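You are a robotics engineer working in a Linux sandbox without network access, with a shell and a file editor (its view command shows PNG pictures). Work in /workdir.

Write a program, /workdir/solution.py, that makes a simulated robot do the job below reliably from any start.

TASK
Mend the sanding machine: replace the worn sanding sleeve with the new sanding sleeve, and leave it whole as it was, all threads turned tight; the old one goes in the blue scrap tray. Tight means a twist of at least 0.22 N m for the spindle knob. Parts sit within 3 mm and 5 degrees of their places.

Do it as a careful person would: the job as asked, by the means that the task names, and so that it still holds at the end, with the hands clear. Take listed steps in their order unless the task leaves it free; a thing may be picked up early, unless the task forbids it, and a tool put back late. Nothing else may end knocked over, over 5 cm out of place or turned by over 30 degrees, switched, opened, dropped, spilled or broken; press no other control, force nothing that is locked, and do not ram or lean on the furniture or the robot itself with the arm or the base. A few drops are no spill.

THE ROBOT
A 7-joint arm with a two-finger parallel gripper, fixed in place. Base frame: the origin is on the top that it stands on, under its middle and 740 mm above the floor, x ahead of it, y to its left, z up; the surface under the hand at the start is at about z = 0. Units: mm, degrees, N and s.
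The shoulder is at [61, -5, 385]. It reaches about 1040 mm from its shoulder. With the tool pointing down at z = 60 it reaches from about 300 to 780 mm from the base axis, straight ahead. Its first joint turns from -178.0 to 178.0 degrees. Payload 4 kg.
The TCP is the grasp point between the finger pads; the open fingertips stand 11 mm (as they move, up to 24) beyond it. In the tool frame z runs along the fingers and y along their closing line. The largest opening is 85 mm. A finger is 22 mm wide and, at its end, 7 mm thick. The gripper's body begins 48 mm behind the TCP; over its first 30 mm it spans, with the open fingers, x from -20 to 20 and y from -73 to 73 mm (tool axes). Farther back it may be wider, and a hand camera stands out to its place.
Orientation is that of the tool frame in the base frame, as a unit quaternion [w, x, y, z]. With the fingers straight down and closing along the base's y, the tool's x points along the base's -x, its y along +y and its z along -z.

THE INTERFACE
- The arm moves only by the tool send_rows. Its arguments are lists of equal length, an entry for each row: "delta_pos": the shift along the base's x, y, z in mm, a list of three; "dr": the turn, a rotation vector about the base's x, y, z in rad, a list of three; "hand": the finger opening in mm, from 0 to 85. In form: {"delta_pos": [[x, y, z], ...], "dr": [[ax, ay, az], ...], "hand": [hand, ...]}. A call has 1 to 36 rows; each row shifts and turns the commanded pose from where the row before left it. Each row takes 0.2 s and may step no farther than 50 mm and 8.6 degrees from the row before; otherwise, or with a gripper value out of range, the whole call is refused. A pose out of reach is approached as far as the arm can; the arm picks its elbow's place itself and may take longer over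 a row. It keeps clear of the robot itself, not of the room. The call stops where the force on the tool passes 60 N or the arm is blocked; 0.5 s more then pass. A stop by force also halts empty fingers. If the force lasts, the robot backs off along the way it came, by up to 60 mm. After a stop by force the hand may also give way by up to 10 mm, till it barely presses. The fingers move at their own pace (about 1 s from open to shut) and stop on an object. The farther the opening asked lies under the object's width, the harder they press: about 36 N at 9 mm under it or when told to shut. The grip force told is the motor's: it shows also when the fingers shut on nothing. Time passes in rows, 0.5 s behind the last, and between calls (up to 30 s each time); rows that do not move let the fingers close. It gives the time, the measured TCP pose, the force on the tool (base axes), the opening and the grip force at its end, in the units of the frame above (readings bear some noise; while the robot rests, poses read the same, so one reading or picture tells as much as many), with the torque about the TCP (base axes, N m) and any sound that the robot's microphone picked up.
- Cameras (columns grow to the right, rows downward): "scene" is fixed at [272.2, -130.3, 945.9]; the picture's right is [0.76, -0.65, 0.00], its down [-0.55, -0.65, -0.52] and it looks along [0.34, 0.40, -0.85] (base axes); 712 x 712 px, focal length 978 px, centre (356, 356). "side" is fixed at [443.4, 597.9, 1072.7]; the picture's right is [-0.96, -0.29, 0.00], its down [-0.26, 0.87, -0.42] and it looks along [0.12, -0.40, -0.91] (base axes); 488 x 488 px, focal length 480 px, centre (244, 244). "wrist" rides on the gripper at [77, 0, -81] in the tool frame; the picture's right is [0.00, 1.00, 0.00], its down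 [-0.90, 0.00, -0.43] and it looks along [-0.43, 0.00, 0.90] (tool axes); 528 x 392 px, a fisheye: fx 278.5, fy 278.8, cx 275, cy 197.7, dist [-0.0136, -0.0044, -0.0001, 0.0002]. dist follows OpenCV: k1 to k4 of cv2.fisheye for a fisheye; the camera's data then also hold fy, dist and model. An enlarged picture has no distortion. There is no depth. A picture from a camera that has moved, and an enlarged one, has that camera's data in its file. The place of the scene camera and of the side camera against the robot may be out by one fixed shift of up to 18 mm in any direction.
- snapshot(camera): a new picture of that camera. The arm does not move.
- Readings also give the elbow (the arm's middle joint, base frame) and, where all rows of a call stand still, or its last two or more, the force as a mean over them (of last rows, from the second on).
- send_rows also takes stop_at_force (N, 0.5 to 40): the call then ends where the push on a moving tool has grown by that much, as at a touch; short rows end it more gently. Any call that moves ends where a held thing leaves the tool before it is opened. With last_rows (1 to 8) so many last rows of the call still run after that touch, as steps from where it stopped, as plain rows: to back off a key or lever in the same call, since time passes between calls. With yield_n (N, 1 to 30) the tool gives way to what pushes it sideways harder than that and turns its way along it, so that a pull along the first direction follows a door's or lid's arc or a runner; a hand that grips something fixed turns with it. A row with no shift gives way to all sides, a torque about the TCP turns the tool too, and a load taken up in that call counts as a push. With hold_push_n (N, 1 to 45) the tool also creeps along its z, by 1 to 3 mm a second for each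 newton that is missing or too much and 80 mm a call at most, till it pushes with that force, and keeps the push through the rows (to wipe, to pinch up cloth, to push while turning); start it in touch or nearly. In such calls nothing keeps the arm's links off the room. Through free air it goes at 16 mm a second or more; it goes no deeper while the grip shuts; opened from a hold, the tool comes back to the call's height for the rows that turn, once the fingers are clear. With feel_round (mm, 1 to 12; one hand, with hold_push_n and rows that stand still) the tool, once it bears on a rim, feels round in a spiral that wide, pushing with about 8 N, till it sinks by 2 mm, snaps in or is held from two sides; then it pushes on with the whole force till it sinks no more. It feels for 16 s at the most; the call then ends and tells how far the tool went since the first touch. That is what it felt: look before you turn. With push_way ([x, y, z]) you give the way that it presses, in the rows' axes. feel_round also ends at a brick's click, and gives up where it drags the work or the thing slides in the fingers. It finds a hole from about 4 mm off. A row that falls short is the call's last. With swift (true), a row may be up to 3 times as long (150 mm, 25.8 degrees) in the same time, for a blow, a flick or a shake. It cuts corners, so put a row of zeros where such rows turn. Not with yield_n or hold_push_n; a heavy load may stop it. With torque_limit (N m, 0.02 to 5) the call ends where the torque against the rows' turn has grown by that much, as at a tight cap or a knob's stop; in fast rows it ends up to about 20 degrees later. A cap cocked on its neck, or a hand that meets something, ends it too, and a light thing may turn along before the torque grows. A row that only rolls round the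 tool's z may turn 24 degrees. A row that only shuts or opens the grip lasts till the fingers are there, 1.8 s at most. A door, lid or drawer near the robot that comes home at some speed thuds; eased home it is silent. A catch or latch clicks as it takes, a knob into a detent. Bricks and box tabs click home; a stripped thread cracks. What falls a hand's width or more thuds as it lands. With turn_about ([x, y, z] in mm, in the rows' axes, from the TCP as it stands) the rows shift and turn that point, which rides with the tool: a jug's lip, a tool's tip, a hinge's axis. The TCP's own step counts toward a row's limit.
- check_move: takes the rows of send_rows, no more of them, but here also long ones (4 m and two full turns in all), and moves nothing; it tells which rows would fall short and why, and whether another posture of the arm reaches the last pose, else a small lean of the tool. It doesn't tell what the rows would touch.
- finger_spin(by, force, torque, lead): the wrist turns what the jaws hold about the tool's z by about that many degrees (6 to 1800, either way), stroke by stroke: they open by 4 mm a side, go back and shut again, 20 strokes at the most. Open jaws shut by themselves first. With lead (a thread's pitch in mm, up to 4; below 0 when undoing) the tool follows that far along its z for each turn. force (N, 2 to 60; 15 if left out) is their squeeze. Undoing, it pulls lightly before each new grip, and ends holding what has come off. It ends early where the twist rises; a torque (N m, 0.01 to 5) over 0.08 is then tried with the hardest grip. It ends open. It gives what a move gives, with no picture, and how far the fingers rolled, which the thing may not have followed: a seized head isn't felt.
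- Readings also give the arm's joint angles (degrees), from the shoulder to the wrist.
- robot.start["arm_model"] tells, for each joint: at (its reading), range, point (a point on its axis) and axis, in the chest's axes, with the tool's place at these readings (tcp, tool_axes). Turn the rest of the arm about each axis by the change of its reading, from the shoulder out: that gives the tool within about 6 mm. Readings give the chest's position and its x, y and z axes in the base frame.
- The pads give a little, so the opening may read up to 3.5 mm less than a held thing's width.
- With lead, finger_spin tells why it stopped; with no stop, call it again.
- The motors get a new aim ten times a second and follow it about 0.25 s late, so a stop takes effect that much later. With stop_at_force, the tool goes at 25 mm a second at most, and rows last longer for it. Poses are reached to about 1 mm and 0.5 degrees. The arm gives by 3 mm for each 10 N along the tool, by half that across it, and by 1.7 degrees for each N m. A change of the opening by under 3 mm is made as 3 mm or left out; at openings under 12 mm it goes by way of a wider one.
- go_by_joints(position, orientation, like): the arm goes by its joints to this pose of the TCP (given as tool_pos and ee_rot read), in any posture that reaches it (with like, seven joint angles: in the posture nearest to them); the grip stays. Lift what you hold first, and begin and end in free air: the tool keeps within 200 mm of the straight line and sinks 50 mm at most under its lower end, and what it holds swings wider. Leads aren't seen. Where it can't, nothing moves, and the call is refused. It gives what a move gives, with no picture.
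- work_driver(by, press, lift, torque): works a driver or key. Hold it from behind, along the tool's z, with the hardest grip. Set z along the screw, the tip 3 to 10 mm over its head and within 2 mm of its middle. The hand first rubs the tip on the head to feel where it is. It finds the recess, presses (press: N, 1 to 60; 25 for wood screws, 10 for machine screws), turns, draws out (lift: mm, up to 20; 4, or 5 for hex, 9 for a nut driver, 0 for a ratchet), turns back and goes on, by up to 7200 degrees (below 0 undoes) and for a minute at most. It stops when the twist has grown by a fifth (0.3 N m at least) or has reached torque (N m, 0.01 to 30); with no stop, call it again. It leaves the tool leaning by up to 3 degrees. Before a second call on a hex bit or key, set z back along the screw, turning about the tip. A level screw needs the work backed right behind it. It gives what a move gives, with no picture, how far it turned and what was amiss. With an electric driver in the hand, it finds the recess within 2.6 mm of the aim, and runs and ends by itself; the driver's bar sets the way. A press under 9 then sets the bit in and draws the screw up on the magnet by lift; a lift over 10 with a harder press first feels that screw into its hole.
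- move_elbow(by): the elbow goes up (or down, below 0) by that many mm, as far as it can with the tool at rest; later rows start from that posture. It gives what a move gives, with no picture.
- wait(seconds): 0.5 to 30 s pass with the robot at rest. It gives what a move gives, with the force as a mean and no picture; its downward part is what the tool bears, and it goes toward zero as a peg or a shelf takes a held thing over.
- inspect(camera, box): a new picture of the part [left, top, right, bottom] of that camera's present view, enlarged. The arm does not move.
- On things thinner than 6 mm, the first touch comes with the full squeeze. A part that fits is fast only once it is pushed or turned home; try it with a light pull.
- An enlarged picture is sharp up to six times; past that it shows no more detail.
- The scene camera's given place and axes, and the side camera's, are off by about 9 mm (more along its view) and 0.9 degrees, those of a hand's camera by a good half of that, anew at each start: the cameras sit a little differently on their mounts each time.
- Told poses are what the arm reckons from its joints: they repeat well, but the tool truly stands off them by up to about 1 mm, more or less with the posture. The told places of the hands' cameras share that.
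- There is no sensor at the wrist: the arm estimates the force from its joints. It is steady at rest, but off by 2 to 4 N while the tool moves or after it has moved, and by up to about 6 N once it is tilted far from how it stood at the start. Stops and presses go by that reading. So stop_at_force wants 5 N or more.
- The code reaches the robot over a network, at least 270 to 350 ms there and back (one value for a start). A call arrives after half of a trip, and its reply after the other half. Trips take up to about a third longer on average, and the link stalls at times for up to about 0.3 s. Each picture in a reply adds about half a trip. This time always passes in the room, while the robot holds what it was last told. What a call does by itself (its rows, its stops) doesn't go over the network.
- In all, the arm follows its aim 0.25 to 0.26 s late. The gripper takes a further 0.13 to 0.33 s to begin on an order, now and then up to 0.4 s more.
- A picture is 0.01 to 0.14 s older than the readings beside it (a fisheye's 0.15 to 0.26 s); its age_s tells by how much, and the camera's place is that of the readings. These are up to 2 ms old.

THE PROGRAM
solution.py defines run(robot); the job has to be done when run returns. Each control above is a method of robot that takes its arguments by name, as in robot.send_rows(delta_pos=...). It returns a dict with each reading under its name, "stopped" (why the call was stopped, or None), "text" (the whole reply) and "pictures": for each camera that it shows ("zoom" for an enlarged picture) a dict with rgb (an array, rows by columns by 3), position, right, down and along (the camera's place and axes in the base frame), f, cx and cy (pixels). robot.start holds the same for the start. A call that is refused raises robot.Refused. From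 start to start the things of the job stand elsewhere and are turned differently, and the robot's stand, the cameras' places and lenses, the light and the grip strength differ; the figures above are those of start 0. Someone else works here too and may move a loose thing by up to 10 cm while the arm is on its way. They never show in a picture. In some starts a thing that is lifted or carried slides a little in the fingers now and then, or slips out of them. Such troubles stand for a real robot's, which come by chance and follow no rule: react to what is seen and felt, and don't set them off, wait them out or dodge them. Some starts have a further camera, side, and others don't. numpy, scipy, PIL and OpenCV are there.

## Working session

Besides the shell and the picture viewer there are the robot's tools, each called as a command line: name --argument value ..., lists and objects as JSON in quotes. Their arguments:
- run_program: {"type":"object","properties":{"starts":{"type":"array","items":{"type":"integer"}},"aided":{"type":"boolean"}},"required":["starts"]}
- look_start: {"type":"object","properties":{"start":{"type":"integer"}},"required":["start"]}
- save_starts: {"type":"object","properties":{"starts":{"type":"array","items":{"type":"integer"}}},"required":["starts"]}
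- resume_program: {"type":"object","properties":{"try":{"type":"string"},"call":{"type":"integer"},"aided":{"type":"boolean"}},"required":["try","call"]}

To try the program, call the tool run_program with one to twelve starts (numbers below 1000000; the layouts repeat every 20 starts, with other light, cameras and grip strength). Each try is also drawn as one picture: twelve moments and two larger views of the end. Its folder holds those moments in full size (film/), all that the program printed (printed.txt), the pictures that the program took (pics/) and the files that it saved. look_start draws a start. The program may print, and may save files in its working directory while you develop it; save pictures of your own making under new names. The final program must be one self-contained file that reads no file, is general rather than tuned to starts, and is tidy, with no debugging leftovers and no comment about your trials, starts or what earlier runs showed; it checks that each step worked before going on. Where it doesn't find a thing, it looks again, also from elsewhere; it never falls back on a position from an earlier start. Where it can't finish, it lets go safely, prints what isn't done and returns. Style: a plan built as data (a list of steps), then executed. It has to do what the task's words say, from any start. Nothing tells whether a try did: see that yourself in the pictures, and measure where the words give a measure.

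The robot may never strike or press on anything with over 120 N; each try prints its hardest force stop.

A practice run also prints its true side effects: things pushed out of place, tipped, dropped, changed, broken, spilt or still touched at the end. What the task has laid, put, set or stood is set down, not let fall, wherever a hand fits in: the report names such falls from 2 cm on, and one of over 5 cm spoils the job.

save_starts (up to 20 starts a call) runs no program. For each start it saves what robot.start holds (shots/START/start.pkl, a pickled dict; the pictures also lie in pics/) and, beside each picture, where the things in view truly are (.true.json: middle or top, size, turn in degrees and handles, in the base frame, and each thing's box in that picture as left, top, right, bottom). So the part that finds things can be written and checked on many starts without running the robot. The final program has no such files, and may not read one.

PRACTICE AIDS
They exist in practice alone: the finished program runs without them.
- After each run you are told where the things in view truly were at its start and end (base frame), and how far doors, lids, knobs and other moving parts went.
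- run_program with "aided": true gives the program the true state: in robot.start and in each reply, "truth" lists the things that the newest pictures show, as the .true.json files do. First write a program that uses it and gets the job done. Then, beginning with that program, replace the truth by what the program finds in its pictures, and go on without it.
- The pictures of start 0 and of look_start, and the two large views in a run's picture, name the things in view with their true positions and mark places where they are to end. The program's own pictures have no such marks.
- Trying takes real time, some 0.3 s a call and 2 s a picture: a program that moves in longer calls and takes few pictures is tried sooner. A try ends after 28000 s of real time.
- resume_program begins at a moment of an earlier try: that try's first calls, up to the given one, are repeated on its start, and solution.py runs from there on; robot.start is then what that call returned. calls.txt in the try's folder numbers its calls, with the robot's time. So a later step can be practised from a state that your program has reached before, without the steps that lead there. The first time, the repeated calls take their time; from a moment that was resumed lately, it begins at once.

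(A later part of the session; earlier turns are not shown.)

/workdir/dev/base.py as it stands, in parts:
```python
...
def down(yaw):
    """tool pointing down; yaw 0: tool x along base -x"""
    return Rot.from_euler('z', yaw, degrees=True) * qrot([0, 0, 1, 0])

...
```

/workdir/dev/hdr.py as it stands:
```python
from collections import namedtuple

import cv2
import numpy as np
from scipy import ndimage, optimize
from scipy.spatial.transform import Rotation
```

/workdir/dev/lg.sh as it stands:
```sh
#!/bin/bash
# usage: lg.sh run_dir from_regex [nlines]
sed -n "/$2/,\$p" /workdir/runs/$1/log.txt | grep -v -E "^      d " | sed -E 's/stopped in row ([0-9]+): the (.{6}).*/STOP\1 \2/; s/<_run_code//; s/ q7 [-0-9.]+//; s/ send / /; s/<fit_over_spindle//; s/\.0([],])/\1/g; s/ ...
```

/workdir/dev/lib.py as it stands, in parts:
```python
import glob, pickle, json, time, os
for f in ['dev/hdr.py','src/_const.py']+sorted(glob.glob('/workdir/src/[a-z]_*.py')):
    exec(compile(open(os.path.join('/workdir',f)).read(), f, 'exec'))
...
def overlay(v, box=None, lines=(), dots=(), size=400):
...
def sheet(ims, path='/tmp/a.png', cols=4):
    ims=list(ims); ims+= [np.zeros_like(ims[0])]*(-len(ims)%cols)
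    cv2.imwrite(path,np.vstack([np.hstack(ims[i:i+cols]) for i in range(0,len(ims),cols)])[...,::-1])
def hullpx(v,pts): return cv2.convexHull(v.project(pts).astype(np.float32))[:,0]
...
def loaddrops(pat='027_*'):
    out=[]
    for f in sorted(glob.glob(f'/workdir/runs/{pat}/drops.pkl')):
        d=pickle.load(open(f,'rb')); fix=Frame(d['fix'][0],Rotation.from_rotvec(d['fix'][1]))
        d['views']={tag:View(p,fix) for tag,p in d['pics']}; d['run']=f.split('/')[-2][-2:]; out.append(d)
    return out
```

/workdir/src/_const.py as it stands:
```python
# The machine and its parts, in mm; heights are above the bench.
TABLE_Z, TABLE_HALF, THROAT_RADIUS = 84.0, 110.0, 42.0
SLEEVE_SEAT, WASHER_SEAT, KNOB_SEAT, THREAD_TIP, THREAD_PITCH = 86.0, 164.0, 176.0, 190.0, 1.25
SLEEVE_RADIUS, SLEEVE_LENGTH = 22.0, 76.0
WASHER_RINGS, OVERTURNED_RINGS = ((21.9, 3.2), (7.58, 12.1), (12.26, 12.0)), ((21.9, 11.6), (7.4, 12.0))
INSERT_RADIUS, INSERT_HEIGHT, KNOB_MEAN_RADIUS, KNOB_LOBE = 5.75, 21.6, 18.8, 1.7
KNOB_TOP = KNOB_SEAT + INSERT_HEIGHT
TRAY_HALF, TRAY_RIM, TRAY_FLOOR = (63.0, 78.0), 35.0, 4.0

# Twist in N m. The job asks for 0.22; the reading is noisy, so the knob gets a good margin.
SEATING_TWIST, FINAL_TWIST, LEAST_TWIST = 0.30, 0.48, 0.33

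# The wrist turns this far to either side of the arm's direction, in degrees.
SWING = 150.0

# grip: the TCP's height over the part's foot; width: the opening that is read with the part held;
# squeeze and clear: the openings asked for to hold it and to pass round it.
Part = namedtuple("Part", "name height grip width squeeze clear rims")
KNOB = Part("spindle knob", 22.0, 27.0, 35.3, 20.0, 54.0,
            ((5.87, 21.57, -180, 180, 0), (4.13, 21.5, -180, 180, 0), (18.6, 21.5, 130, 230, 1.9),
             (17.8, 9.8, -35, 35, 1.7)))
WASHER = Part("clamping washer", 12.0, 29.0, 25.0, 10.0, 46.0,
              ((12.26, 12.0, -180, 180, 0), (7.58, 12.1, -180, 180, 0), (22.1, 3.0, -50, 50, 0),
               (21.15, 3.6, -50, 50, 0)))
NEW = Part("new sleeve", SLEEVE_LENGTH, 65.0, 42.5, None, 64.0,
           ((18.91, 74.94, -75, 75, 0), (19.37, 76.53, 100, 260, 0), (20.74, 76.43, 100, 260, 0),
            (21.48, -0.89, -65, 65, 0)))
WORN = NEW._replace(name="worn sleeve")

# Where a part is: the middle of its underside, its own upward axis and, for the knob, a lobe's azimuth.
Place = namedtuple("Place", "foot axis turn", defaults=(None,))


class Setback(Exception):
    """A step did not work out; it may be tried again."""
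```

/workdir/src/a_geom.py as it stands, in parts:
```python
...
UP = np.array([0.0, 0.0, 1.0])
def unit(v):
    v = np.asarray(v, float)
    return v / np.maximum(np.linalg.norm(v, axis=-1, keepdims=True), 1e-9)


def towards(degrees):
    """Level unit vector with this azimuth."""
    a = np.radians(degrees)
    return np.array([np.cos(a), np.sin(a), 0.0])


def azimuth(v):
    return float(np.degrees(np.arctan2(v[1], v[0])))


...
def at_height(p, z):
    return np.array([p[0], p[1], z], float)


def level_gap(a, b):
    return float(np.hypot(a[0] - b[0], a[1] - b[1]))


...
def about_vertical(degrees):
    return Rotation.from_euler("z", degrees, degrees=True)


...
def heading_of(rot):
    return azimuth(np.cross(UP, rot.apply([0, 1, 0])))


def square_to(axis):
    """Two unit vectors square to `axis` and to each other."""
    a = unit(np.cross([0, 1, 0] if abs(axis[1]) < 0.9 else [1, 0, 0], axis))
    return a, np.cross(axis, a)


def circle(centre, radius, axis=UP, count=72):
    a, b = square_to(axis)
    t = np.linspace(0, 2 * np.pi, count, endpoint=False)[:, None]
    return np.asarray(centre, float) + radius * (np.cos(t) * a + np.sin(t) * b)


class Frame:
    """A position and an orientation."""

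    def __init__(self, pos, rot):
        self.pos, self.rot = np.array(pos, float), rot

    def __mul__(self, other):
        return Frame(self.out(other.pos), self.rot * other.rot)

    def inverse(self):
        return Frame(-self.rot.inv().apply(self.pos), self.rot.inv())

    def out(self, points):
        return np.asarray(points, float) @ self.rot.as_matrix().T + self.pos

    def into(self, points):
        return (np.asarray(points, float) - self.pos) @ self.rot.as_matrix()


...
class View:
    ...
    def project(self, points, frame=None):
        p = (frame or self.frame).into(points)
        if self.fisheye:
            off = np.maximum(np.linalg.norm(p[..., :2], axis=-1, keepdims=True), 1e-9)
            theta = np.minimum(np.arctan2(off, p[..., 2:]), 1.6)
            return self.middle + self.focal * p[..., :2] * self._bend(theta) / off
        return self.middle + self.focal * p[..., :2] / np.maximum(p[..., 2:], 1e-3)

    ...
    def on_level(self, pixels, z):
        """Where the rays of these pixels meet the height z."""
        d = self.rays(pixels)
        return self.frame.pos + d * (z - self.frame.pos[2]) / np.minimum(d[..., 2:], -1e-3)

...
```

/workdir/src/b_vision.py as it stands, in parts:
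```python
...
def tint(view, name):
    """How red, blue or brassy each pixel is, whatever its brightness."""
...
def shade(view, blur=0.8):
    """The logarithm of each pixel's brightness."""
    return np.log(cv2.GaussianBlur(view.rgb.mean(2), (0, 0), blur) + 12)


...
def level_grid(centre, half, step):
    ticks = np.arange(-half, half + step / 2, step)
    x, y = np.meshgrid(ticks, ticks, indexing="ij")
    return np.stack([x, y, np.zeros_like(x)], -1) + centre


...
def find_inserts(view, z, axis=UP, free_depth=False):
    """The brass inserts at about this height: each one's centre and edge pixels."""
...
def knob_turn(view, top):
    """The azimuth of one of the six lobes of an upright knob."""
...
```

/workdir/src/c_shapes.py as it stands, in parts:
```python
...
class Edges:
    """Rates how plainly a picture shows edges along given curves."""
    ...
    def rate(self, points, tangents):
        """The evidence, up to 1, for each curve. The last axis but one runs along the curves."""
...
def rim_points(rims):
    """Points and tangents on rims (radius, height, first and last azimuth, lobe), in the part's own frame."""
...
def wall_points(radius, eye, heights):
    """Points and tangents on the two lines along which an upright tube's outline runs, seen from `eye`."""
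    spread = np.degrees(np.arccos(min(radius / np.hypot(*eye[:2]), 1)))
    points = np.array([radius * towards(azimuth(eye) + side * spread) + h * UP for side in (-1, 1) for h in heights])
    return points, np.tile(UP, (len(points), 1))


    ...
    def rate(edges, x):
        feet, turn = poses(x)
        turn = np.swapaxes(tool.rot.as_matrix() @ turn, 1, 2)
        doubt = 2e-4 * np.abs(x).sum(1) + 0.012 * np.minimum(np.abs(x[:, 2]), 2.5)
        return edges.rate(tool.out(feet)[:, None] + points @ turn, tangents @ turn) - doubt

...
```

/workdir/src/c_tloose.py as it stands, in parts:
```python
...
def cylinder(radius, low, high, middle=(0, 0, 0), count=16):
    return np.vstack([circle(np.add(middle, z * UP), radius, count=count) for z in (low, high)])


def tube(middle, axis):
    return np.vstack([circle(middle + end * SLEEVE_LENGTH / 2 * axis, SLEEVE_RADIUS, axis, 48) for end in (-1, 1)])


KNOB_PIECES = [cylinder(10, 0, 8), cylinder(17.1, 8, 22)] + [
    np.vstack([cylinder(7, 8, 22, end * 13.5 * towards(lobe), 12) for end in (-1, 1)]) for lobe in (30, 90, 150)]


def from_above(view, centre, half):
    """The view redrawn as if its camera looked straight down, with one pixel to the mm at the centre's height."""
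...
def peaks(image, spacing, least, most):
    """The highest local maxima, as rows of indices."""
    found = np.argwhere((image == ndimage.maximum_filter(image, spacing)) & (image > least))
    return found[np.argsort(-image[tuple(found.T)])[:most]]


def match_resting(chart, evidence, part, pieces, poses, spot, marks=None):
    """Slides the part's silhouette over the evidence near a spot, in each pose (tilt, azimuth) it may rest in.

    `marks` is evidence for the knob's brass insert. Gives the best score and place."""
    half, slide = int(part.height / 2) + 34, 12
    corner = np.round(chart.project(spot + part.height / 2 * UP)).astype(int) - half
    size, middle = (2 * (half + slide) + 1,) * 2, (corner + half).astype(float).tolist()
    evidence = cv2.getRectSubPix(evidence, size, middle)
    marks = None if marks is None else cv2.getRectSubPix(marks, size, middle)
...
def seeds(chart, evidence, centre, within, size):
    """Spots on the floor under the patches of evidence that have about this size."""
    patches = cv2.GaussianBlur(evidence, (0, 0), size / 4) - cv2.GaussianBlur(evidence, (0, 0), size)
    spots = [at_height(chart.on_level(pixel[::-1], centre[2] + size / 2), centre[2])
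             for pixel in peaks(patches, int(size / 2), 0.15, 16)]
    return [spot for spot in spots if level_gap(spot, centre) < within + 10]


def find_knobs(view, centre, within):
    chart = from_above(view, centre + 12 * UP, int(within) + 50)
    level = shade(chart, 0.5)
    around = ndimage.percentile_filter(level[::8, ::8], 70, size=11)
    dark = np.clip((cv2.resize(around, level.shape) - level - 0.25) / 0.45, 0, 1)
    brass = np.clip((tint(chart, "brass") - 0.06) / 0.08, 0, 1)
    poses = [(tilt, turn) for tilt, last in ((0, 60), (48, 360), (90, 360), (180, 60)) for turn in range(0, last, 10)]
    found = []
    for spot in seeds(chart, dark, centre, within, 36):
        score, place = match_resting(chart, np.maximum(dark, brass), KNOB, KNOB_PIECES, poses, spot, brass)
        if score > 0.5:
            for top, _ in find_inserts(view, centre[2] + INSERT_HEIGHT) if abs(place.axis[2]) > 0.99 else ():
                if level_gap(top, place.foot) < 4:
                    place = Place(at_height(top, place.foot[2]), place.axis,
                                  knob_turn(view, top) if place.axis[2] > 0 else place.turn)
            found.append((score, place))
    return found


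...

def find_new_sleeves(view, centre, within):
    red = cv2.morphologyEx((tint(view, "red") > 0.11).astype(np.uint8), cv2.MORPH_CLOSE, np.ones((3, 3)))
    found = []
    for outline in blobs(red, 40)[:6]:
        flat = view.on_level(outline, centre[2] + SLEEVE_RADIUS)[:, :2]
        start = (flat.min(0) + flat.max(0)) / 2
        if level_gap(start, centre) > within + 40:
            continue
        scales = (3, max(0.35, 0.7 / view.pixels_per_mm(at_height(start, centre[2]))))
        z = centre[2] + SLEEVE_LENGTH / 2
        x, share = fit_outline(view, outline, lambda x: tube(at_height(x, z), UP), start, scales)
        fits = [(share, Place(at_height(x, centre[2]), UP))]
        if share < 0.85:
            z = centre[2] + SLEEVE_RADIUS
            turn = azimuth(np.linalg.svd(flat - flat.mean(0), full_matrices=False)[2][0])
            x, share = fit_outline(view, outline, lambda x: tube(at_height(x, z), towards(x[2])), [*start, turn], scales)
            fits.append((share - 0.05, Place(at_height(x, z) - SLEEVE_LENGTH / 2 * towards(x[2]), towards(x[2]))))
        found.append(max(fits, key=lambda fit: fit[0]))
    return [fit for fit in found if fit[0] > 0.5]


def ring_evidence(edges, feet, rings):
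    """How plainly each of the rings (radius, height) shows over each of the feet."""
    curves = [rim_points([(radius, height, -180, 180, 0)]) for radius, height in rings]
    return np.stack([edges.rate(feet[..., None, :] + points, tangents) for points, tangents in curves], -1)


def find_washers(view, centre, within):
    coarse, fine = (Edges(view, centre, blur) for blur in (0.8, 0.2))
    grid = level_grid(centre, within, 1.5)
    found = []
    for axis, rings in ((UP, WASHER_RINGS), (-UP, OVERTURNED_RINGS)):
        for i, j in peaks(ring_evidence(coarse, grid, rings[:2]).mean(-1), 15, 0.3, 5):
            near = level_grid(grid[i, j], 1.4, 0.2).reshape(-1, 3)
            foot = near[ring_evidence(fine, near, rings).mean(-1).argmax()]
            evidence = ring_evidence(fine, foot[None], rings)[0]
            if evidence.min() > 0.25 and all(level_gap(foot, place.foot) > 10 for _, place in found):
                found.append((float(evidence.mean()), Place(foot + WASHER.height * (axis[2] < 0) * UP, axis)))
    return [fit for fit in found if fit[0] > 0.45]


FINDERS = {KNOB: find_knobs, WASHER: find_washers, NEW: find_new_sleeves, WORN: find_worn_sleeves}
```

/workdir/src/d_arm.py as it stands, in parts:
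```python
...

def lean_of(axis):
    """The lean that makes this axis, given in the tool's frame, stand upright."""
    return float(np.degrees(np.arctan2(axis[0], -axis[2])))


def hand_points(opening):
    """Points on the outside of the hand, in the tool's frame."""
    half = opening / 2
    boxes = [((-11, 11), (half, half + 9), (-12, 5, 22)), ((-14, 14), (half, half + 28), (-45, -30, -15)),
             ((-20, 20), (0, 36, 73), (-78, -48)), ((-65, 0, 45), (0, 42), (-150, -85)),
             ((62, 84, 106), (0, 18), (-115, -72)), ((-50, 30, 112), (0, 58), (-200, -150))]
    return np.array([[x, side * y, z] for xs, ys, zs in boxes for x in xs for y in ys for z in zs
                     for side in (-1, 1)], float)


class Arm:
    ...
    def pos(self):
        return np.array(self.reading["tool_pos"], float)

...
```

View /tmp/a.png

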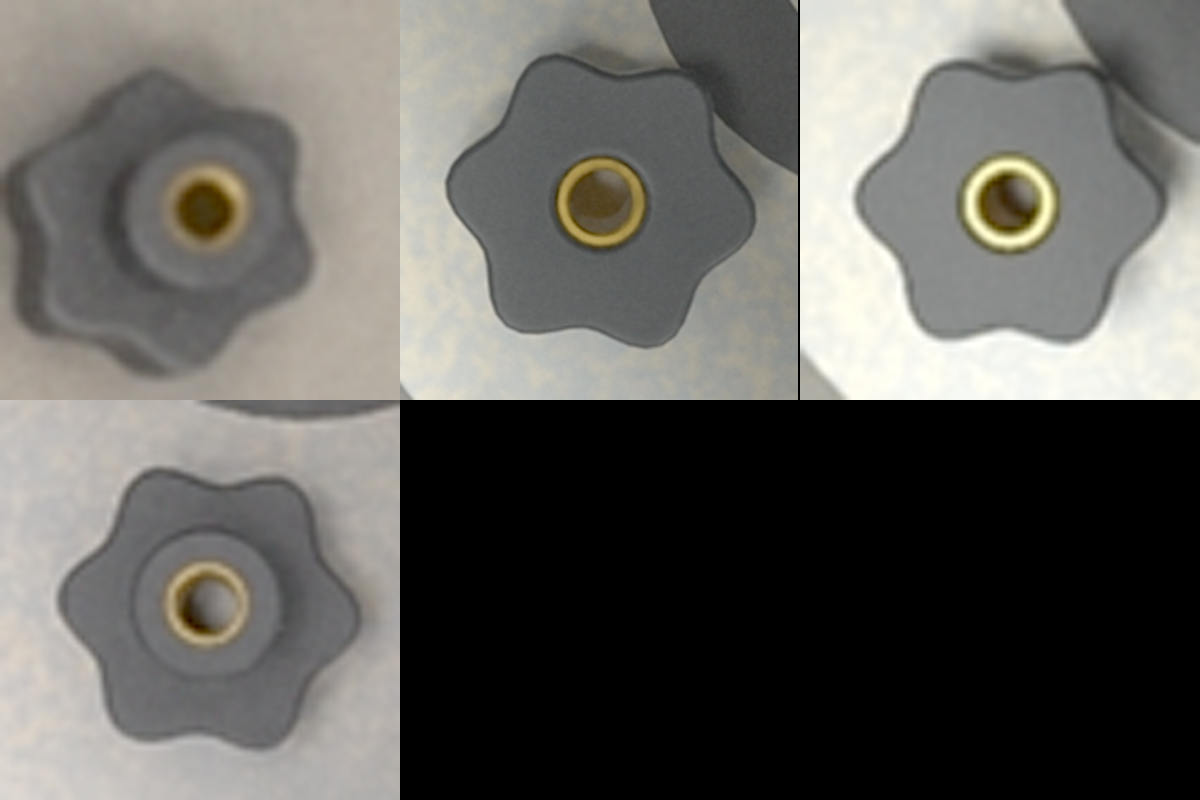

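```bash
cd /workdir && python3 - <<'E'
import glob,re,numpy as np
seen=set()
for f in sorted(glob.glob('runs/0[12]*/log.txt')):
    s=int(f.split('start')[1].split('/')[0])%20
    th={}
    for l in open(f):
        m=re.match(r'\s+T (.+?) (\[.*?\])(?: (\[.*?\]))? yaw (\S+) tilt',l)
        if m: th.setdefault(m.group(1),(np.array(eval(m.group(2))),m.group(3),float(m.group(4))))
    if s in seen or 'spindle knob' not in th or not any('leaf' in n for n in th): continue
    seen.add(s)
    k=th['spindle knob'][0][:2]; out=np.degrees(np.arctan2(k[1],k[0])); line=f'{s} r{np.hypot(*k):.0f} az{out:.0f}'
    for n,(p,sz,y) in th.items():
        if any(w in n for w in ('leaflet','tray')):
            p=p[:2]-k
            line+=f" |{n[-9:]} {np.hypot(*p):.0f}@{(np.degrees(np.arctan2(p[1],p[0]))-out+180)%360-180:.0f}"+(f" y{(y-out+180)%360-180:.0f} {sz}" if 'leaf' in n else '')
    print(line)
E
grep -h -E "^      T" runs/021_start60/log.txt | awk '{print $2,$3,$4}' | sort | uniq -c | sort -rn | head -20; ls runs/021_start71 runs/021_start71/film; dev/lg.sh 021_start71 "left the tool" 3; grep -n -B12 "left the tool" runs/021_start71/log.txt | grep -v "      d " | cut -c1-200 | tail -12
```

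```text
0 r607 az12 |e leaflet 311@-12 y-150 [420.0, 193.0, 265.0] |crap tray 270@35
1 r488 az47 |crap tray 268@50 |e leaflet 305@-1 y-127 [420.0, 193.0, 265.0]
2 r567 az-81 |e leaflet 302@-7 y-137 [420.0, 193.0, 265.0] |crap tray 242@41
3 r650 az59 |e leaflet 257@-26 y-147 [420.0, 193.0, 265.0] |crap tray 238@68
4 r671 az-70 |e leaflet 257@-33 y-157 [420.0, 193.0, 265.0] |crap tray 226@40
5 r607 az12 |crap tray 224@54 |e leaflet 308@-16 y-143 [420.0, 193.0, 265.0]
6 r694 az17 |e leaflet 295@-14 y-140 [420.0, 193.0, 265.0] |crap tray 258@58
7 r497 az11 |crap tray 239@42 |e leaflet 308@-7 y-145 [420.0, 193.0, 265.0]
8 r526 az-84 |crap tray 237@61 |e leaflet 262@-10 y-137 [420.0, 193.0, 265.0]
9 r650 az15 |e leaflet 292@-18 y-143 [420.0, 193.0, 265.0] |crap tray 259@31
10 r496 az-34 |crap tray 231@46 |e leaflet 283@-16 y-144 [420.0, 193.0, 265.0]
11 r497 az11 |crap tray 222@48 |e leaflet 257@-16 y-138 [420.0, 193.0, 265.0]
     26 clamping washer [597.0,
     25 new sanding sleeve
     10 spindle knob [594.0,
      9 worn sanding sleeve
      7 rubber drum [594.0,
      7 clamping washer [596.0,
      4 clamping washer [594.0,
      4 clamping washer [579.0,
      3 spindle knob [612.0,
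      1 spindle knob [593.0,
      1 sanding machine leaflet
      1 rubber drum [595.0,
      1 rubber drum [593.0,
      1 clamping washer [598.0,
      1 bobbin scrap [778.0,
      1 blue scrap tray
runs/021_start71:
calls.txt
film
film.png
fits.pkl
log.txt
pics
printed.txt
solution.py

runs/021_start71/film:
00_0s.png
01_24s.png
02_44s.png
03_61s.png
04_80s.png
05_97s.png
06_116s.png
07_137s.png
08_164s.png
09_195s.png
10_230s.png
11_270s.png
93 move<rise_to<travel<line_up t224.4 [473.8,169.7,243.5] sw30 F[-0.6,-0.6,-1.9] M-0.01 o9.2 g0.1 STOP3 held t
      T clamping washer [469,172,90] yaw -49.0 tilt 0
!! fit the clamping washer: the part slipped out of the fingers
151-87 send move<travel<pick_up<fit_over_spindle<fit_washer t218.1 [473.2, 170.3, 150.6] sw30 F[-0.7, -0.7, 0.6] M0.0 o46.4 g0.0 q7 -9.2
152-88 insp look<look_at<pick_up<fit_over_spindle<fit_washer
153-    = find_washer [[473.21, 168.12, 84.0], 0.92]
154-    = spot [[473.21, 168.12, 84.0], [0.0, 0.0, 1.0], None]
155-89 send move<pick_up<fit_over_spindle<fit_washer t219.6 [473.3, 169.9, 126.5] sw30 F[-0.6, -0.6, -1.7] M0.11 o46.4 g0.1 q7 -10.9
156-90 send feel<pick_up<fit_over_spindle<fit_washer t221.0 [474.0, 170.3, 113.4] sw30 F[-0.2, 0.6, 0.5] M0.11 o46.4 g0.0 q7 -11.8
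157-91 insp look<look_at<pick_up<fit_over_spindle<fit_washer
158-    = find_washer [[473.81, 167.72, 84.0], 0.88]
159-    = spot [[473.81, 167.72, 84.0], [0.0, 0.0, 1.0], None]
160-92 send grip<close_on<pick_up<fit_over_spindle<fit_washer t223.0 [474.2, 170.0, 113.8] sw30 F[-0.7, 0.4, 0.7] M0.11 o26.0 g30.0 q7 -11.8
161-      T clamping washer [474.0, 169.0, 90.0] yaw -45.0 tilt 0 rel [-0.9, 0.5, 23.8]
162:93 send move<rise_to<travel<line_up t224.4 [473.8, 169.7, 243.5] sw30 F[-0.6, -0.6, -1.9] M-0.01 o9.2 g0.1 q7 -2.7 stopped in row 3: the held thing left the tool; the commanded pose is now the mea
```

```bash
cd /workdir && python3 - <<'E'
import re
p='src/_const.py'; s=open(p).read()
a=s.index('# The machine and its parts'); b=s.index('# Where a part is')
s='''# The machine and its parts, in mm; heights are above the bench.
TABLE_Z, TABLE_HALF, THROAT_RADIUS = 84.0, 110.0, 42.0
DRUM_RADIUS, DRUM_TOP, THREAD_TIP, THREAD_PITCH = 18.5, 164.0, 190.0, 1.25
SLEEVE_RADIUS, SLEEVE_LENGTH = 22.0, 76.0
INSERT_RADIUS, INSERT_HEIGHT, KNOB_MEAN_RADIUS, KNOB_LOBE = 5.75, 21.6, 18.8, 1.7
KNOB_SEAT = 176.0
KNOB_TOP = KNOB_SEAT + INSERT_HEIGHT
TRAY_HALF, TRAY_RIM, TRAY_FLOOR = (63.0, 78.0), 35.0, 4.0

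# Twist in N m. The job asks for 0.22; the reading is noisy, so the knob gets a good margin.
SEATING_TWIST, FINAL_TWIST, LEAST_TWIST = 0.30, 0.48, 0.33

# The wrist turns this far to either side of the arm's direction, and the hand leans this far, in degrees.
SWING, MOST_LEAN = 150.0, 60.0

Part = namedtuple("Part", [
    "name",
    "height",
    "seat",     # the height of its foot when it is slid onto the spindle
    "grip",     # the TCP's height over its foot when it is taken upright
    "waist",    # the height at which it is taken when it has fallen over
    "width",    # the opening that is read with it held upright
    "squeeze",  # the opening asked for to hold it; None for the gentle grip that a sleeve needs
    "clear",    # the opening that passes round it
    "profile",  # (radius, height) of its corners
    "rings",    # (radius, height) of the edges that show from above
    "rims"])    # (radius, height, first and last azimuth, lobe) of the edges that show when it is held

KNOB = Part("spindle knob", 22.0, 183.0, 27.0, 15.0, 35.3, 20.0, 54.0,
            ((10, 0), (20.5, 8), (20.5, 22)),
            ((5.87, 21.57), (4.13, 21.5)),
            ((5.87, 21.57, -180, 180, 0), (4.13, 21.5, -180, 180, 0), (18.6, 21.5, 130, 230, 1.9),
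             (17.8, 9.8, -35, 35, 1.7)))
WASHER = Part("clamping washer", 12.0, DRUM_TOP, 29.0, 2.0, 25.0, 10.0, 46.0,
              ((22, 0), (22, 3.6), (13, 12)),
              ((21.9, 3.2), (7.58, 12.1), (12.26, 12.0)),
              ((12.26, 12.0, -180, 180, 0), (7.58, 12.1, -180, 180, 0), (22.1, 3.0, -50, 50, 0),
               (21.15, 3.6, -50, 50, 0)))
NEW = Part("new sleeve", SLEEVE_LENGTH, 86.0, 65.0, 50.0, 42.5, None, 64.0,
           ((SLEEVE_RADIUS, 0), (SLEEVE_RADIUS, SLEEVE_LENGTH)),
           ((21.5, SLEEVE_LENGTH),),
           ((18.91, 74.94, -75, 75, 0), (19.37, 76.53, 100, 260, 0), (20.74, 76.43, 100, 260, 0),
            (21.48, -0.89, -65, 65, 0)))
WORN = NEW._replace(name="worn sleeve")
SLEEVES = (NEW, WORN)
OVERTURNED_WASHER_RINGS, OVERTURNED_KNOB_RINGS = ((21.9, 11.6), (7.4, 12.0)), ((5.3, 22.0), (9.5, 22.0))

# Where a part is: the middle of its underside, its own upward axis and, for the knob, a lobe's azimuth.
Place = namedtuple("Place", "foot axis turn", defaults=(None,))

# Where the hand is: the TCP, the azimuth of the camera's side and the fingertips' swing to that side.
Pose = namedtuple("Pose", "pos heading lean", defaults=(0.0,))


class Setback(Exception):
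    """A step did not work out; it may be tried again."""


'''
open(p,'w').write(s)

p='src/a_geom.py'; s=open(p).read()
s=s.replace('''def square_to(axis):''','''def lean_of(rot):
    fingers = rot.apply(UP)
    return float(np.degrees(np.arctan2(fingers @ towards(heading_of(rot)), -fingers[2])))


def square_to(axis):''')
s=s.replace('''class Frame:''','''def middle_of(part, place):
    return place.foot + part.height / 2 * place.axis


def body(part, place, extra=0.0, count=16):
    """Points on the part's corners, or that much outside them."""
    return np.vstack([circle(place.foot + height * place.axis, radius + extra, place.axis, count)
                      for radius, height in part.profile])


def is_upright(place):
    return place.axis[2] > 0.95


class Frame:''')
open(p,'w').write(s)

p='src/c_tloose.py'; s=open(p).read()
a=s.index('def find_knobs'); b=s.index('def find_new_sleeves')
s=s[:a]+'''def ring_evidence(edges, feet, rings):
    """How plainly each of the rings (radius, height) shows over each of the feet."""
    curves = [rim_points([(radius, height, -180, 180, 0)]) for radius, height in rings]
    return np.stack([edges.rate(feet[..., None, :] + points, tangents) for points, tangents in curves], -1)


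def find_upright_knobs(view, centre, within):
    return [(1.0, Place(at_height(top, centre[2]), UP, knob_turn(view, top)))
            for top, _ in find_inserts(view, centre[2] + INSERT_HEIGHT) if level_gap(top, centre) < within]


def level_knob(view, spot):
    """The place of a knob that lies flat near this spot, or None. Its hub shows if it is upside down."""
    near = level_grid(spot, 6, 0.3).reshape(-1, 3)
    hub = ring_evidence(Edges(view, spot, 0.2), near, OVERTURNED_KNOB_RINGS).min(-1)
    if hub.max() > 0.4:
        under = near[hub.argmax()]
        return Place(under + KNOB.height * UP, -UP, knob_turn(view, under + 14 * UP))
    return next((place for _, place in find_upright_knobs(view, spot, 6)), None)


def find_knobs(view, centre, within):
    chart = from_above(view, centre + 12 * UP, int(within) + 50)
    level = shade(chart, 0.5)
    around = ndimage.percentile_filter(level[::8, ::8], 70, size=11)
    dark = np.clip((cv2.resize(around, level.shape) - level - 0.25) / 0.45, 0, 1)
    brass = np.clip((tint(chart, "brass") - 0.06) / 0.08, 0, 1)
    found = []
    for spot in seeds(chart, dark, centre, within):
        score, place = match_knob(chart, np.maximum(dark, brass), brass, spot)
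        if score > 0.6 and abs(place.axis[2]) > 0.99:
            place = level_knob(view, at_height(place.foot, centre[2]))
        if score > 0.6 and place is not None:
            found.append((score, place))
    return found


def tube_evidence(edges, place):
    """How plainly a sleeve's outline and the near halves of its ends show at this place."""
    offset = edges.view.frame.pos - place.foot
    side = unit(np.cross(place.axis, offset))
    own = np.array([np.cross(side, place.axis), side, place.axis])
    walls = wall_points(SLEEVE_RADIUS - 0.3, own @ offset, np.linspace(3, SLEEVE_LENGTH - 3, 24))
    ends = rim_points([(SLEEVE_RADIUS - 0.5, height, -70, 70, 0) for height in (0, SLEEVE_LENGTH)])
    points, tangents = (np.vstack(pair) @ own for pair in zip(walls, ends))
    return float(edges.rate(place.foot + points[None], tangents)[0])


def find_worn_sleeves(view, centre, within):
    """A worn sleeve that has fallen lies on its side; dark bands run across it."""
    chart = from_above(view, centre + 38 * UP, int(within) + 50)
    slope = np.stack(np.gradient(shade(chart, 1.2)), -1)
    patch = level_grid([0, 0, 0], 40, 1.0)
    turns = np.arange(0, 180, 10)
    bands = []
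    for turn in turns:
        along, across = towards(turn), towards(turn + 90)
        excess = np.abs(slope @ along[:2]) - 1.5 * np.abs(slope @ across[:2])
        window = (np.abs(patch @ along) < 34) & (np.abs(patch @ across) < 17)
        bands.append(cv2.filter2D(np.clip(excess / 0.02, -0.5, 1), -1, window / window.sum()))
    bands = np.array(bands)

    def lying(x):
        return Place(at_height(x, centre[2] + SLEEVE_RADIUS) - SLEEVE_LENGTH / 2 * towards(x[2]), towards(x[2]))

    edges = [Edges(view, centre, blur) for blur in (1.5, 0.5)]
    steps = np.array(np.meshgrid(*[(-6, -3, 0, 3, 6)] * 2, (-6, 0, 6))).reshape(3, -1).T
    found = []
    for i, j in peaks(bands.max(0), 40, 0.2, 4):
        top = chart.on_level(np.array([j, i]), centre[2] + 38)
        middle = top + (top - view.frame.pos) * 16 / (view.frame.pos[2] - top[2])
        x = max(steps + [*middle[:2], turns[bands[:, i, j].argmax()]], key=lambda x: tube_evidence(edges[0], lying(x)))
        for level in edges:
            x = optimize.minimize(lambda x: -tube_evidence(level, lying(x)), x, method="Nelder-Mead", options={
                "initial_simplex": x + 2 * np.eye(4, 3), "xatol": 0.2, "fatol": 0.01}).x
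        found.append((float(bands[:, i, j].max()) + tube_evidence(edges[1], lying(x)), lying(x)))
    return [fit for fit in found if fit[0] > 0.7]


'''+s[b:]
a=s.index('def ring_evidence',s.index('def find_new_sleeves')); b=s.index('def find_washers')
s=s[:a]+s[b:]
s=s.replace("((UP, WASHER_RINGS), (-UP, OVERTURNED_RINGS))","((UP, WASHER.rings), (-UP, OVERTURNED_WASHER_RINGS))")
a=s.index('def match_resting'); b=s.index('def ring_evidence')
s=s[:a]+'''def seeds(chart, dark, centre, within):
    """Spots on the floor under the dark patches that have about the knob's size."""
    patches = cv2.GaussianBlur(dark, (0, 0), 9) - cv2.GaussianBlur(dark, (0, 0), 36)
    spots = [at_height(chart.on_level(pixel[::-1], centre[2] + 18), centre[2]) for pixel in peaks(patches, 18, 0.15, 16)]
    return [spot for spot in spots if level_gap(spot, centre) < within + 10]


def match_knob(chart, solid, brass, spot):
    """Slides the knob's silhouette and insert over the chart near a spot, in each way that it can rest.

    Gives the best score and place."""
    half, slide = 45, 12
    corner = np.round(chart.project(spot + KNOB.height / 2 * UP)).astype(int) - half
    solid, brass = (cv2.getRectSubPix(image, (2 * (half + slide) + 1,) * 2, (corner + half).astype(float).tolist())
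                    for image in (solid, brass))

    def matched(image, frame, pieces, margin):
        mask = np.zeros((2 * half + 1,) * 2, np.float32)
        for piece in pieces:
            pixels = np.round(8 * (chart.project(frame.out(piece)) - corner)).astype(np.int32)
            cv2.fillConvexPoly(mask, cv2.convexHull(pixels), 1.0, shift=3)
        band = cv2.dilate(mask, cv2.getStructuringElement(cv2.MORPH_ELLIPSE, (2 * margin + 1,) * 2)) - mask
        return cv2.matchTemplate(image, mask / max(mask.sum(), 1) - band / max(band.sum(), 1), cv2.TM_CCORR)

    fits = []
    for tilt, turn in KNOB_RESTS:
        rot = about_vertical(turn) * Rotation.from_euler("y", tilt, degrees=True)
        lowest = rot.apply(np.vstack(KNOB_PIECES))[:, 2].min()
        frame = Frame(spot - at_height(rot.apply(KNOB.height / 2 * UP), lowest), rot)
        scores = matched(solid, frame, KNOB_PIECES, 5)
        facing = rot.apply(UP) @ unit(chart.frame.pos - spot)
        if abs(facing) > 0.25:
            face = KNOB.height * (facing > 0)
            scores = scores + 0.5 * matched(brass, frame, [cylinder(INSERT_RADIUS, face, face)], 3)
        best = np.unravel_index(scores.argmax(), scores.shape)
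        fits.append((float(scores[best]), Place(frame.pos + [*np.subtract(best, slide), 0], rot.apply(UP))))
    return max(fits, key=lambda fit: fit[0])


'''+s[b:]
s=s.replace('''for lobe in (30, 90, 150)]
''','''for lobe in (30, 90, 150)]
KNOB_RESTS = [(tilt, turn) for tilt, last in ((0, 60), (48, 360), (90, 360), (180, 60)) for turn in range(0, last, 10)]
''')
open(p,'w').write(s)
p='src/d_arm.py'; s=open(p).read()
a=s.index('def lean_of'); b=s.index('def hand_points')
s=s[:a]+s[b:]
open(p,'w').write(s)
E
cp src/e_job.py /workdir/dev/old_e_job.py; echo > src/e_job.py
(python3 dev/t10.py o > /tmp/o.txt & python3 dev/t10.py k > /tmp/k.txt; wait; cat /tmp/o.txt; echo; cat /tmp/k.txt)
```

```text
73 90@0 |z0 - |w1 - |z1 - x0.78 |z2 MISS x0.93 |z3 - x0.74 |we MISS x0.71 4s
77 90@0 |z0 - |w1 MISS x0.78 |z1 - x0.74 |z2 1.00 e1 t90 |z3 - x0.87 |we 0.90 e5 t90 4s
79 90@84 |z0 0.80 e6 t90 |w1 0.78 e3 t90 x0.73 |z1 - x0.95 |z2 - |z3 - x0.78 |we 0.81 e6 t90 5s
80 90@0 |z0 - x0.77 |w1 - x0.71 |z1 - x0.83 |z2 - |z3 - |we 0.73 e12 t90 x0.71 4s
81 92@84 |z0 MISS |w1 MISS x0.76 |z1 MISS |z2 MISS x0.72 |z3 - x0.77 |we MISS 4s
82 90@84 |z0 MISS x0.74 |w1 MISS x0.85 |z1 MISS x0.95 |z2 MISS |z3 - x0.77 |we 0.93 e1 t90 4s
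83 110@0 |z0 - x0.76 |w1 - x0.77 |z1 - x0.78 |z2 0.80 e6 t90 |z3 - x0.80 |we 0.84 e5 t90 4s

73 48@84 |z0 1.16 e2 t47 |w1 1.12 e1 t47 x0.60 |z1 1.16 e1 t47 |z2 - |z3 0.90 e1 t47 |sb 1.13 e2 t47 8s
77 48@0 |z0 0.81 e1 t48 |w1 1.02 e1 t48 |z1 1.05 e1 t48 |z2 1.18 e0 t48 |z3 - |sb 1.34 e0 t48 5s
79 90@84 |z0 0.66 e1 t90 |w1 0.96 e0 t89 |z1 1.06 e0 t89 |z2 - |z3 0.65 e4 t48 x0.73 |sb 0.66 e1 t89 8s
80 180@0 |z0 0.64 e12 t90 x0.60 |w1 1.00 e2 t180 |z1 1.18 e2 t180 |z2 - |z3 0.90 e8 t48 |sb 0.89 e1 t180 6s
81 0@84 |z0 1.09 e0 t0 x0.68 |w1 1.16 e0 t180 x0.65 |z1 1.14 e0 t0 x0.64 |z2 MISS |z3 - |sb 1.17 e1 t0 8s
82 180@84 |z0 1.22 e1 t180 |w1 MISS |z1 1.10 e1 t180 |z2 MISS |z3 0.71 e6 t48 x0.64 |sb 1.18 e1 t180 8s
83 90@0 |z0 MISS x0.66 |w1 MISS |z1 MISS |z2 - |z3 MISS |sb MISS 6s
```

```bash
cd /workdir && cat > /tmp/v.py <<'E'
exec(open('/workdir/dev/lib.py').read())
D=loaddrops()
ims=[]
for d in D:
    t=d['truth']['worn sanding sleeve']; c=np.array(t['centre']); floor=84 if c[2]>80 else 0
    v=d['views']['worn sanding sleeve']
    centre=at_height(c,floor)
    chart=from_above(v,centre+38*UP,60)
    slope = np.stack(np.gradient(shade(chart, 1.2)), -1)
    patch = level_grid([0, 0, 0], 40, 1.0); B=[]
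    for turn in np.arange(0,180,10):
        along, across = towards(turn), towards(turn + 90)
        excess = np.abs(slope @ along[:2]) - 1.5 * np.abs(slope @ across[:2])
        window = (np.abs(patch @ along) < 34) & (np.abs(patch @ across) < 17)
        B.append(cv2.filter2D(np.clip(excess / 0.02, -0.5, 1), -1, window / window.sum()))
    B=np.array(B)
    lying=lambda x: Place(at_height(x, c[2]) - SLEEVE_LENGTH / 2 * towards(x[2]), towards(x[2]))
    out=[]
    for blur in (1.5,0.7,0.3):
        E=Edges(v,centre,blur)
        best=max(((tube_evidence(E,lying([c[0]+dx,c[1]+dy,a])),a,dx,dy) for a in range(0,180,3) for dx in (-1,0,1) for dy in (-1,0,1)))
        out.append(np.round(best,2).tolist())
    print(d['run'],c,'bands',B[:,55:66,55:66].max().round(2),B.max().round(2),out)
    pl=lying([c[0]+best[2],c[1]+best[3],best[1]])
    ims.append(overlay(v,lines=[hullpx(v,tube(middle_of(WORN,pl),pl.axis))],size=300))
sheet(ims,cols=4)
E
python3 /tmp/v.py
```

```text
73 [651. 446.  25.] bands 0.32 0.61 [[0.73, 54.0, 0.0, 1.0], [0.72, 54.0, 0.0, 0.0], [0.62, 54.0, 0.0, 0.0]]
77 [524. 445.  21.] bands 0.48 0.51 [[0.35, 123.0, -1.0, 0.0], [0.35, 126.0, -1.0, 0.0], [0.34, 126.0, 0.0, 0.0]]
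79 [689. 164. 105.] bands 0.43 0.64 [[0.54, 93.0, 1.0, 1.0], [0.49, 96.0, 1.0, 1.0], [0.39, 93.0, 0.0, 1.0]]
80 [837. 239.  21.] bands 0.36 0.53 [[0.7, 30.0, 0.0, 0.0], [0.66, 30.0, 0.0, 0.0], [0.55, 33.0, 0.0, 0.0]]
81 [314. 415. 106.] bands 0.22 0.38 [[0.57, 102.0, 0.0, 1.0], [0.62, 105.0, 0.0, 0.0], [0.61, 105.0, 0.0, 0.0]]
82 [ 156. -613.  105.] bands 0.28 0.55 [[0.61, 138.0, 0.0, 0.0], [0.58, 138.0, 0.0, 0.0], [0.5, 138.0, 0.0, -1.0]]
83 [144. 770.  37.] bands 0.45 0.63 [[0.55, 135.0, 0.0, -1.0], [0.54, 135.0, 1.0, 0.0], [0.38, 135.0, 1.0, 0.0]]
```

View /tmp/a.png

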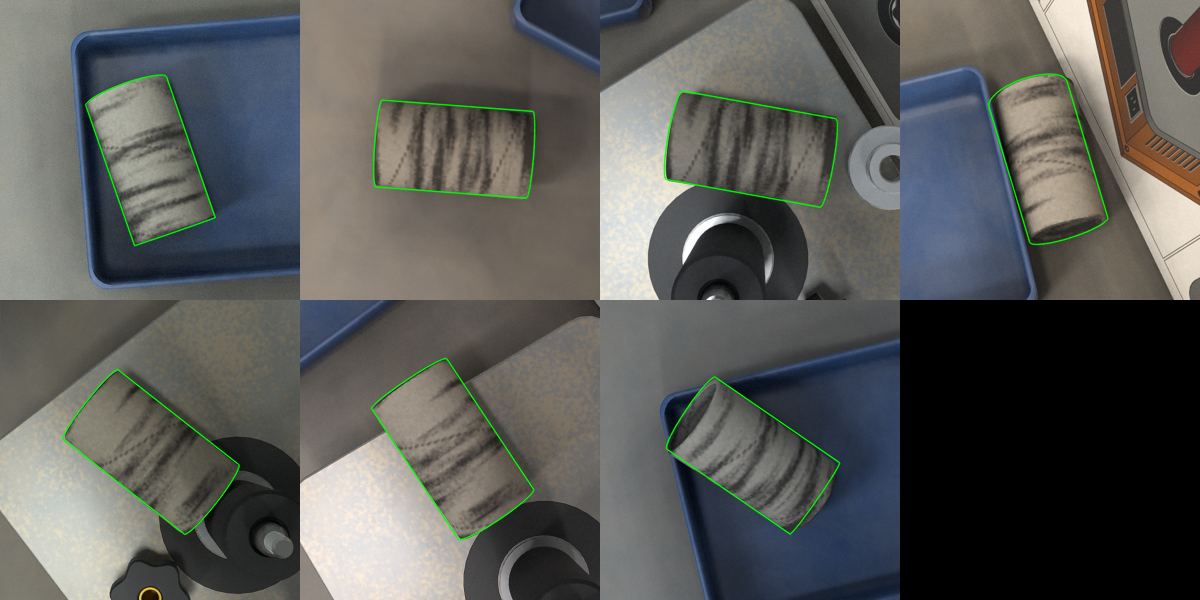

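```bash
cd /workdir && python3 - <<'E'
p='src/c_tloose.py'; s=open(p).read()
a=s.index('def find_worn_sleeves'); b=s.index('def find_new_sleeves')
s=s[:a]+'''def banded_patches(chart, turn):
    """How much each pixel looks like the middle of a worn sleeve that lies this way: dark bands between two walls."""
    slope = np.stack(np.gradient(shade(chart, 1.2)), -1)
    patch = level_grid([0, 0, 0], 50, 1.0)
    along, across = (patch @ towards(turn + quarter) for quarter in (0, 90))
    rise, fall = (np.abs(slope @ towards(turn + quarter)[:2]) for quarter in (0, 90))

    def mean(excess, middle, half_width):
        window = (np.abs(along) < 35) & (np.abs(across - middle) < half_width)
        return cv2.filter2D(np.clip(excess / 0.02, -0.5, 1), -1, window / window.sum())

    bands = rise - 1.5 * fall
    beyond = np.maximum(*(mean(bands, side * 31, 5) for side in (-1, 1)))
    walls = np.minimum(*(mean(fall - 1.5 * rise, side * SLEEVE_RADIUS, 1.5) for side in (-1, 1)))
    return mean(bands, 0, 17) - np.maximum(beyond, 0) + 0.5 * walls


def find_worn_sleeves(view, centre, within):
    axle = centre + SLEEVE_RADIUS * UP
    chart = from_above(view, axle, int(within) + 50)
    turns = np.arange(0, 180, 6)
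    scores = np.array([banded_patches(chart, turn) for turn in turns])
    edges = [Edges(view, centre, blur) for blur in (1.5, 0.7)]

    def lying(x):
        return Place(at_height(x, axle[2]) - SLEEVE_LENGTH / 2 * towards(x[2]), towards(x[2]))

    found = []
    for i, j in peaks(scores.max(0), 40, 0.2, 4):
        start, turn = chart.on_level(np.array([j, i]), axle[2]), turns[scores[:, i, j].argmax()]
        x = max((at_height(start + shift * towards(turn), turn) for shift in range(-16, 17, 2)),
                key=lambda x: tube_evidence(edges[0], lying(x)))
        for level in edges:
            x = optimize.minimize(lambda x: -tube_evidence(level, lying(x)), x, method="Nelder-Mead", options={
                "initial_simplex": x + 2 * np.eye(4, 3), "xatol": 0.2, "fatol": 0.01}).x
        found.append((float(scores[:, i, j].max()) + tube_evidence(edges[1], lying(x)), lying(x)))
    return [fit for fit in found if fit[0] > 0.6]


'''+s[b:]
open(p,'w').write(s)
E
python3 dev/t10.py o
```

```text
73 90@0 |z0 - |w1 1.39 e4 t90 x0.81 |z1 - x0.80 |z2 1.48 e2 t90 |z3 - x0.81 |we 1.47 e1 t90 16s
77 90@0 |z0 - |w1 1.12 e5 t90 x0.82 |z1 - x0.64 |z2 1.00 e5 t90 |z3 - x0.77 |we 1.08 e5 t90 17s
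79 90@84 |z0 1.22 e1 t90 x1.07 |w1 0.73 e1 t90 x0.89 |z1 - x0.93 |z2 - x0.65 |z3 - x0.71 |we 1.16 e1 t90 17s
80 90@0 |z0 - x0.77 |w1 - x0.87 |z1 - x0.64 |z2 - |z3 - |we 1.22 e3 t90 18s
81 92@84 |z0 1.23 e1 t90 x1.13 |w1 1.00 e1 t90 x1.12 |z1 1.07 e1 t90 x1.12 |z2 0.90 e2 t90 |z3 - |we 1.31 e0 t90 18s
82 90@84 |z0 1.23 e1 t90 |w1 1.12 e1 t90 x0.67 |z1 1.16 e1 t90 x0.67 |z2 MISS x0.75 |z3 - x0.69 |we 1.16 e1 t90 17s
83 110@0 |z0 - x0.61 |w1 - x0.85 |z1 - x0.69 |z2 1.08 e9 t90 |z3 - x0.74 |we 1.15 e5 t90 18s
```

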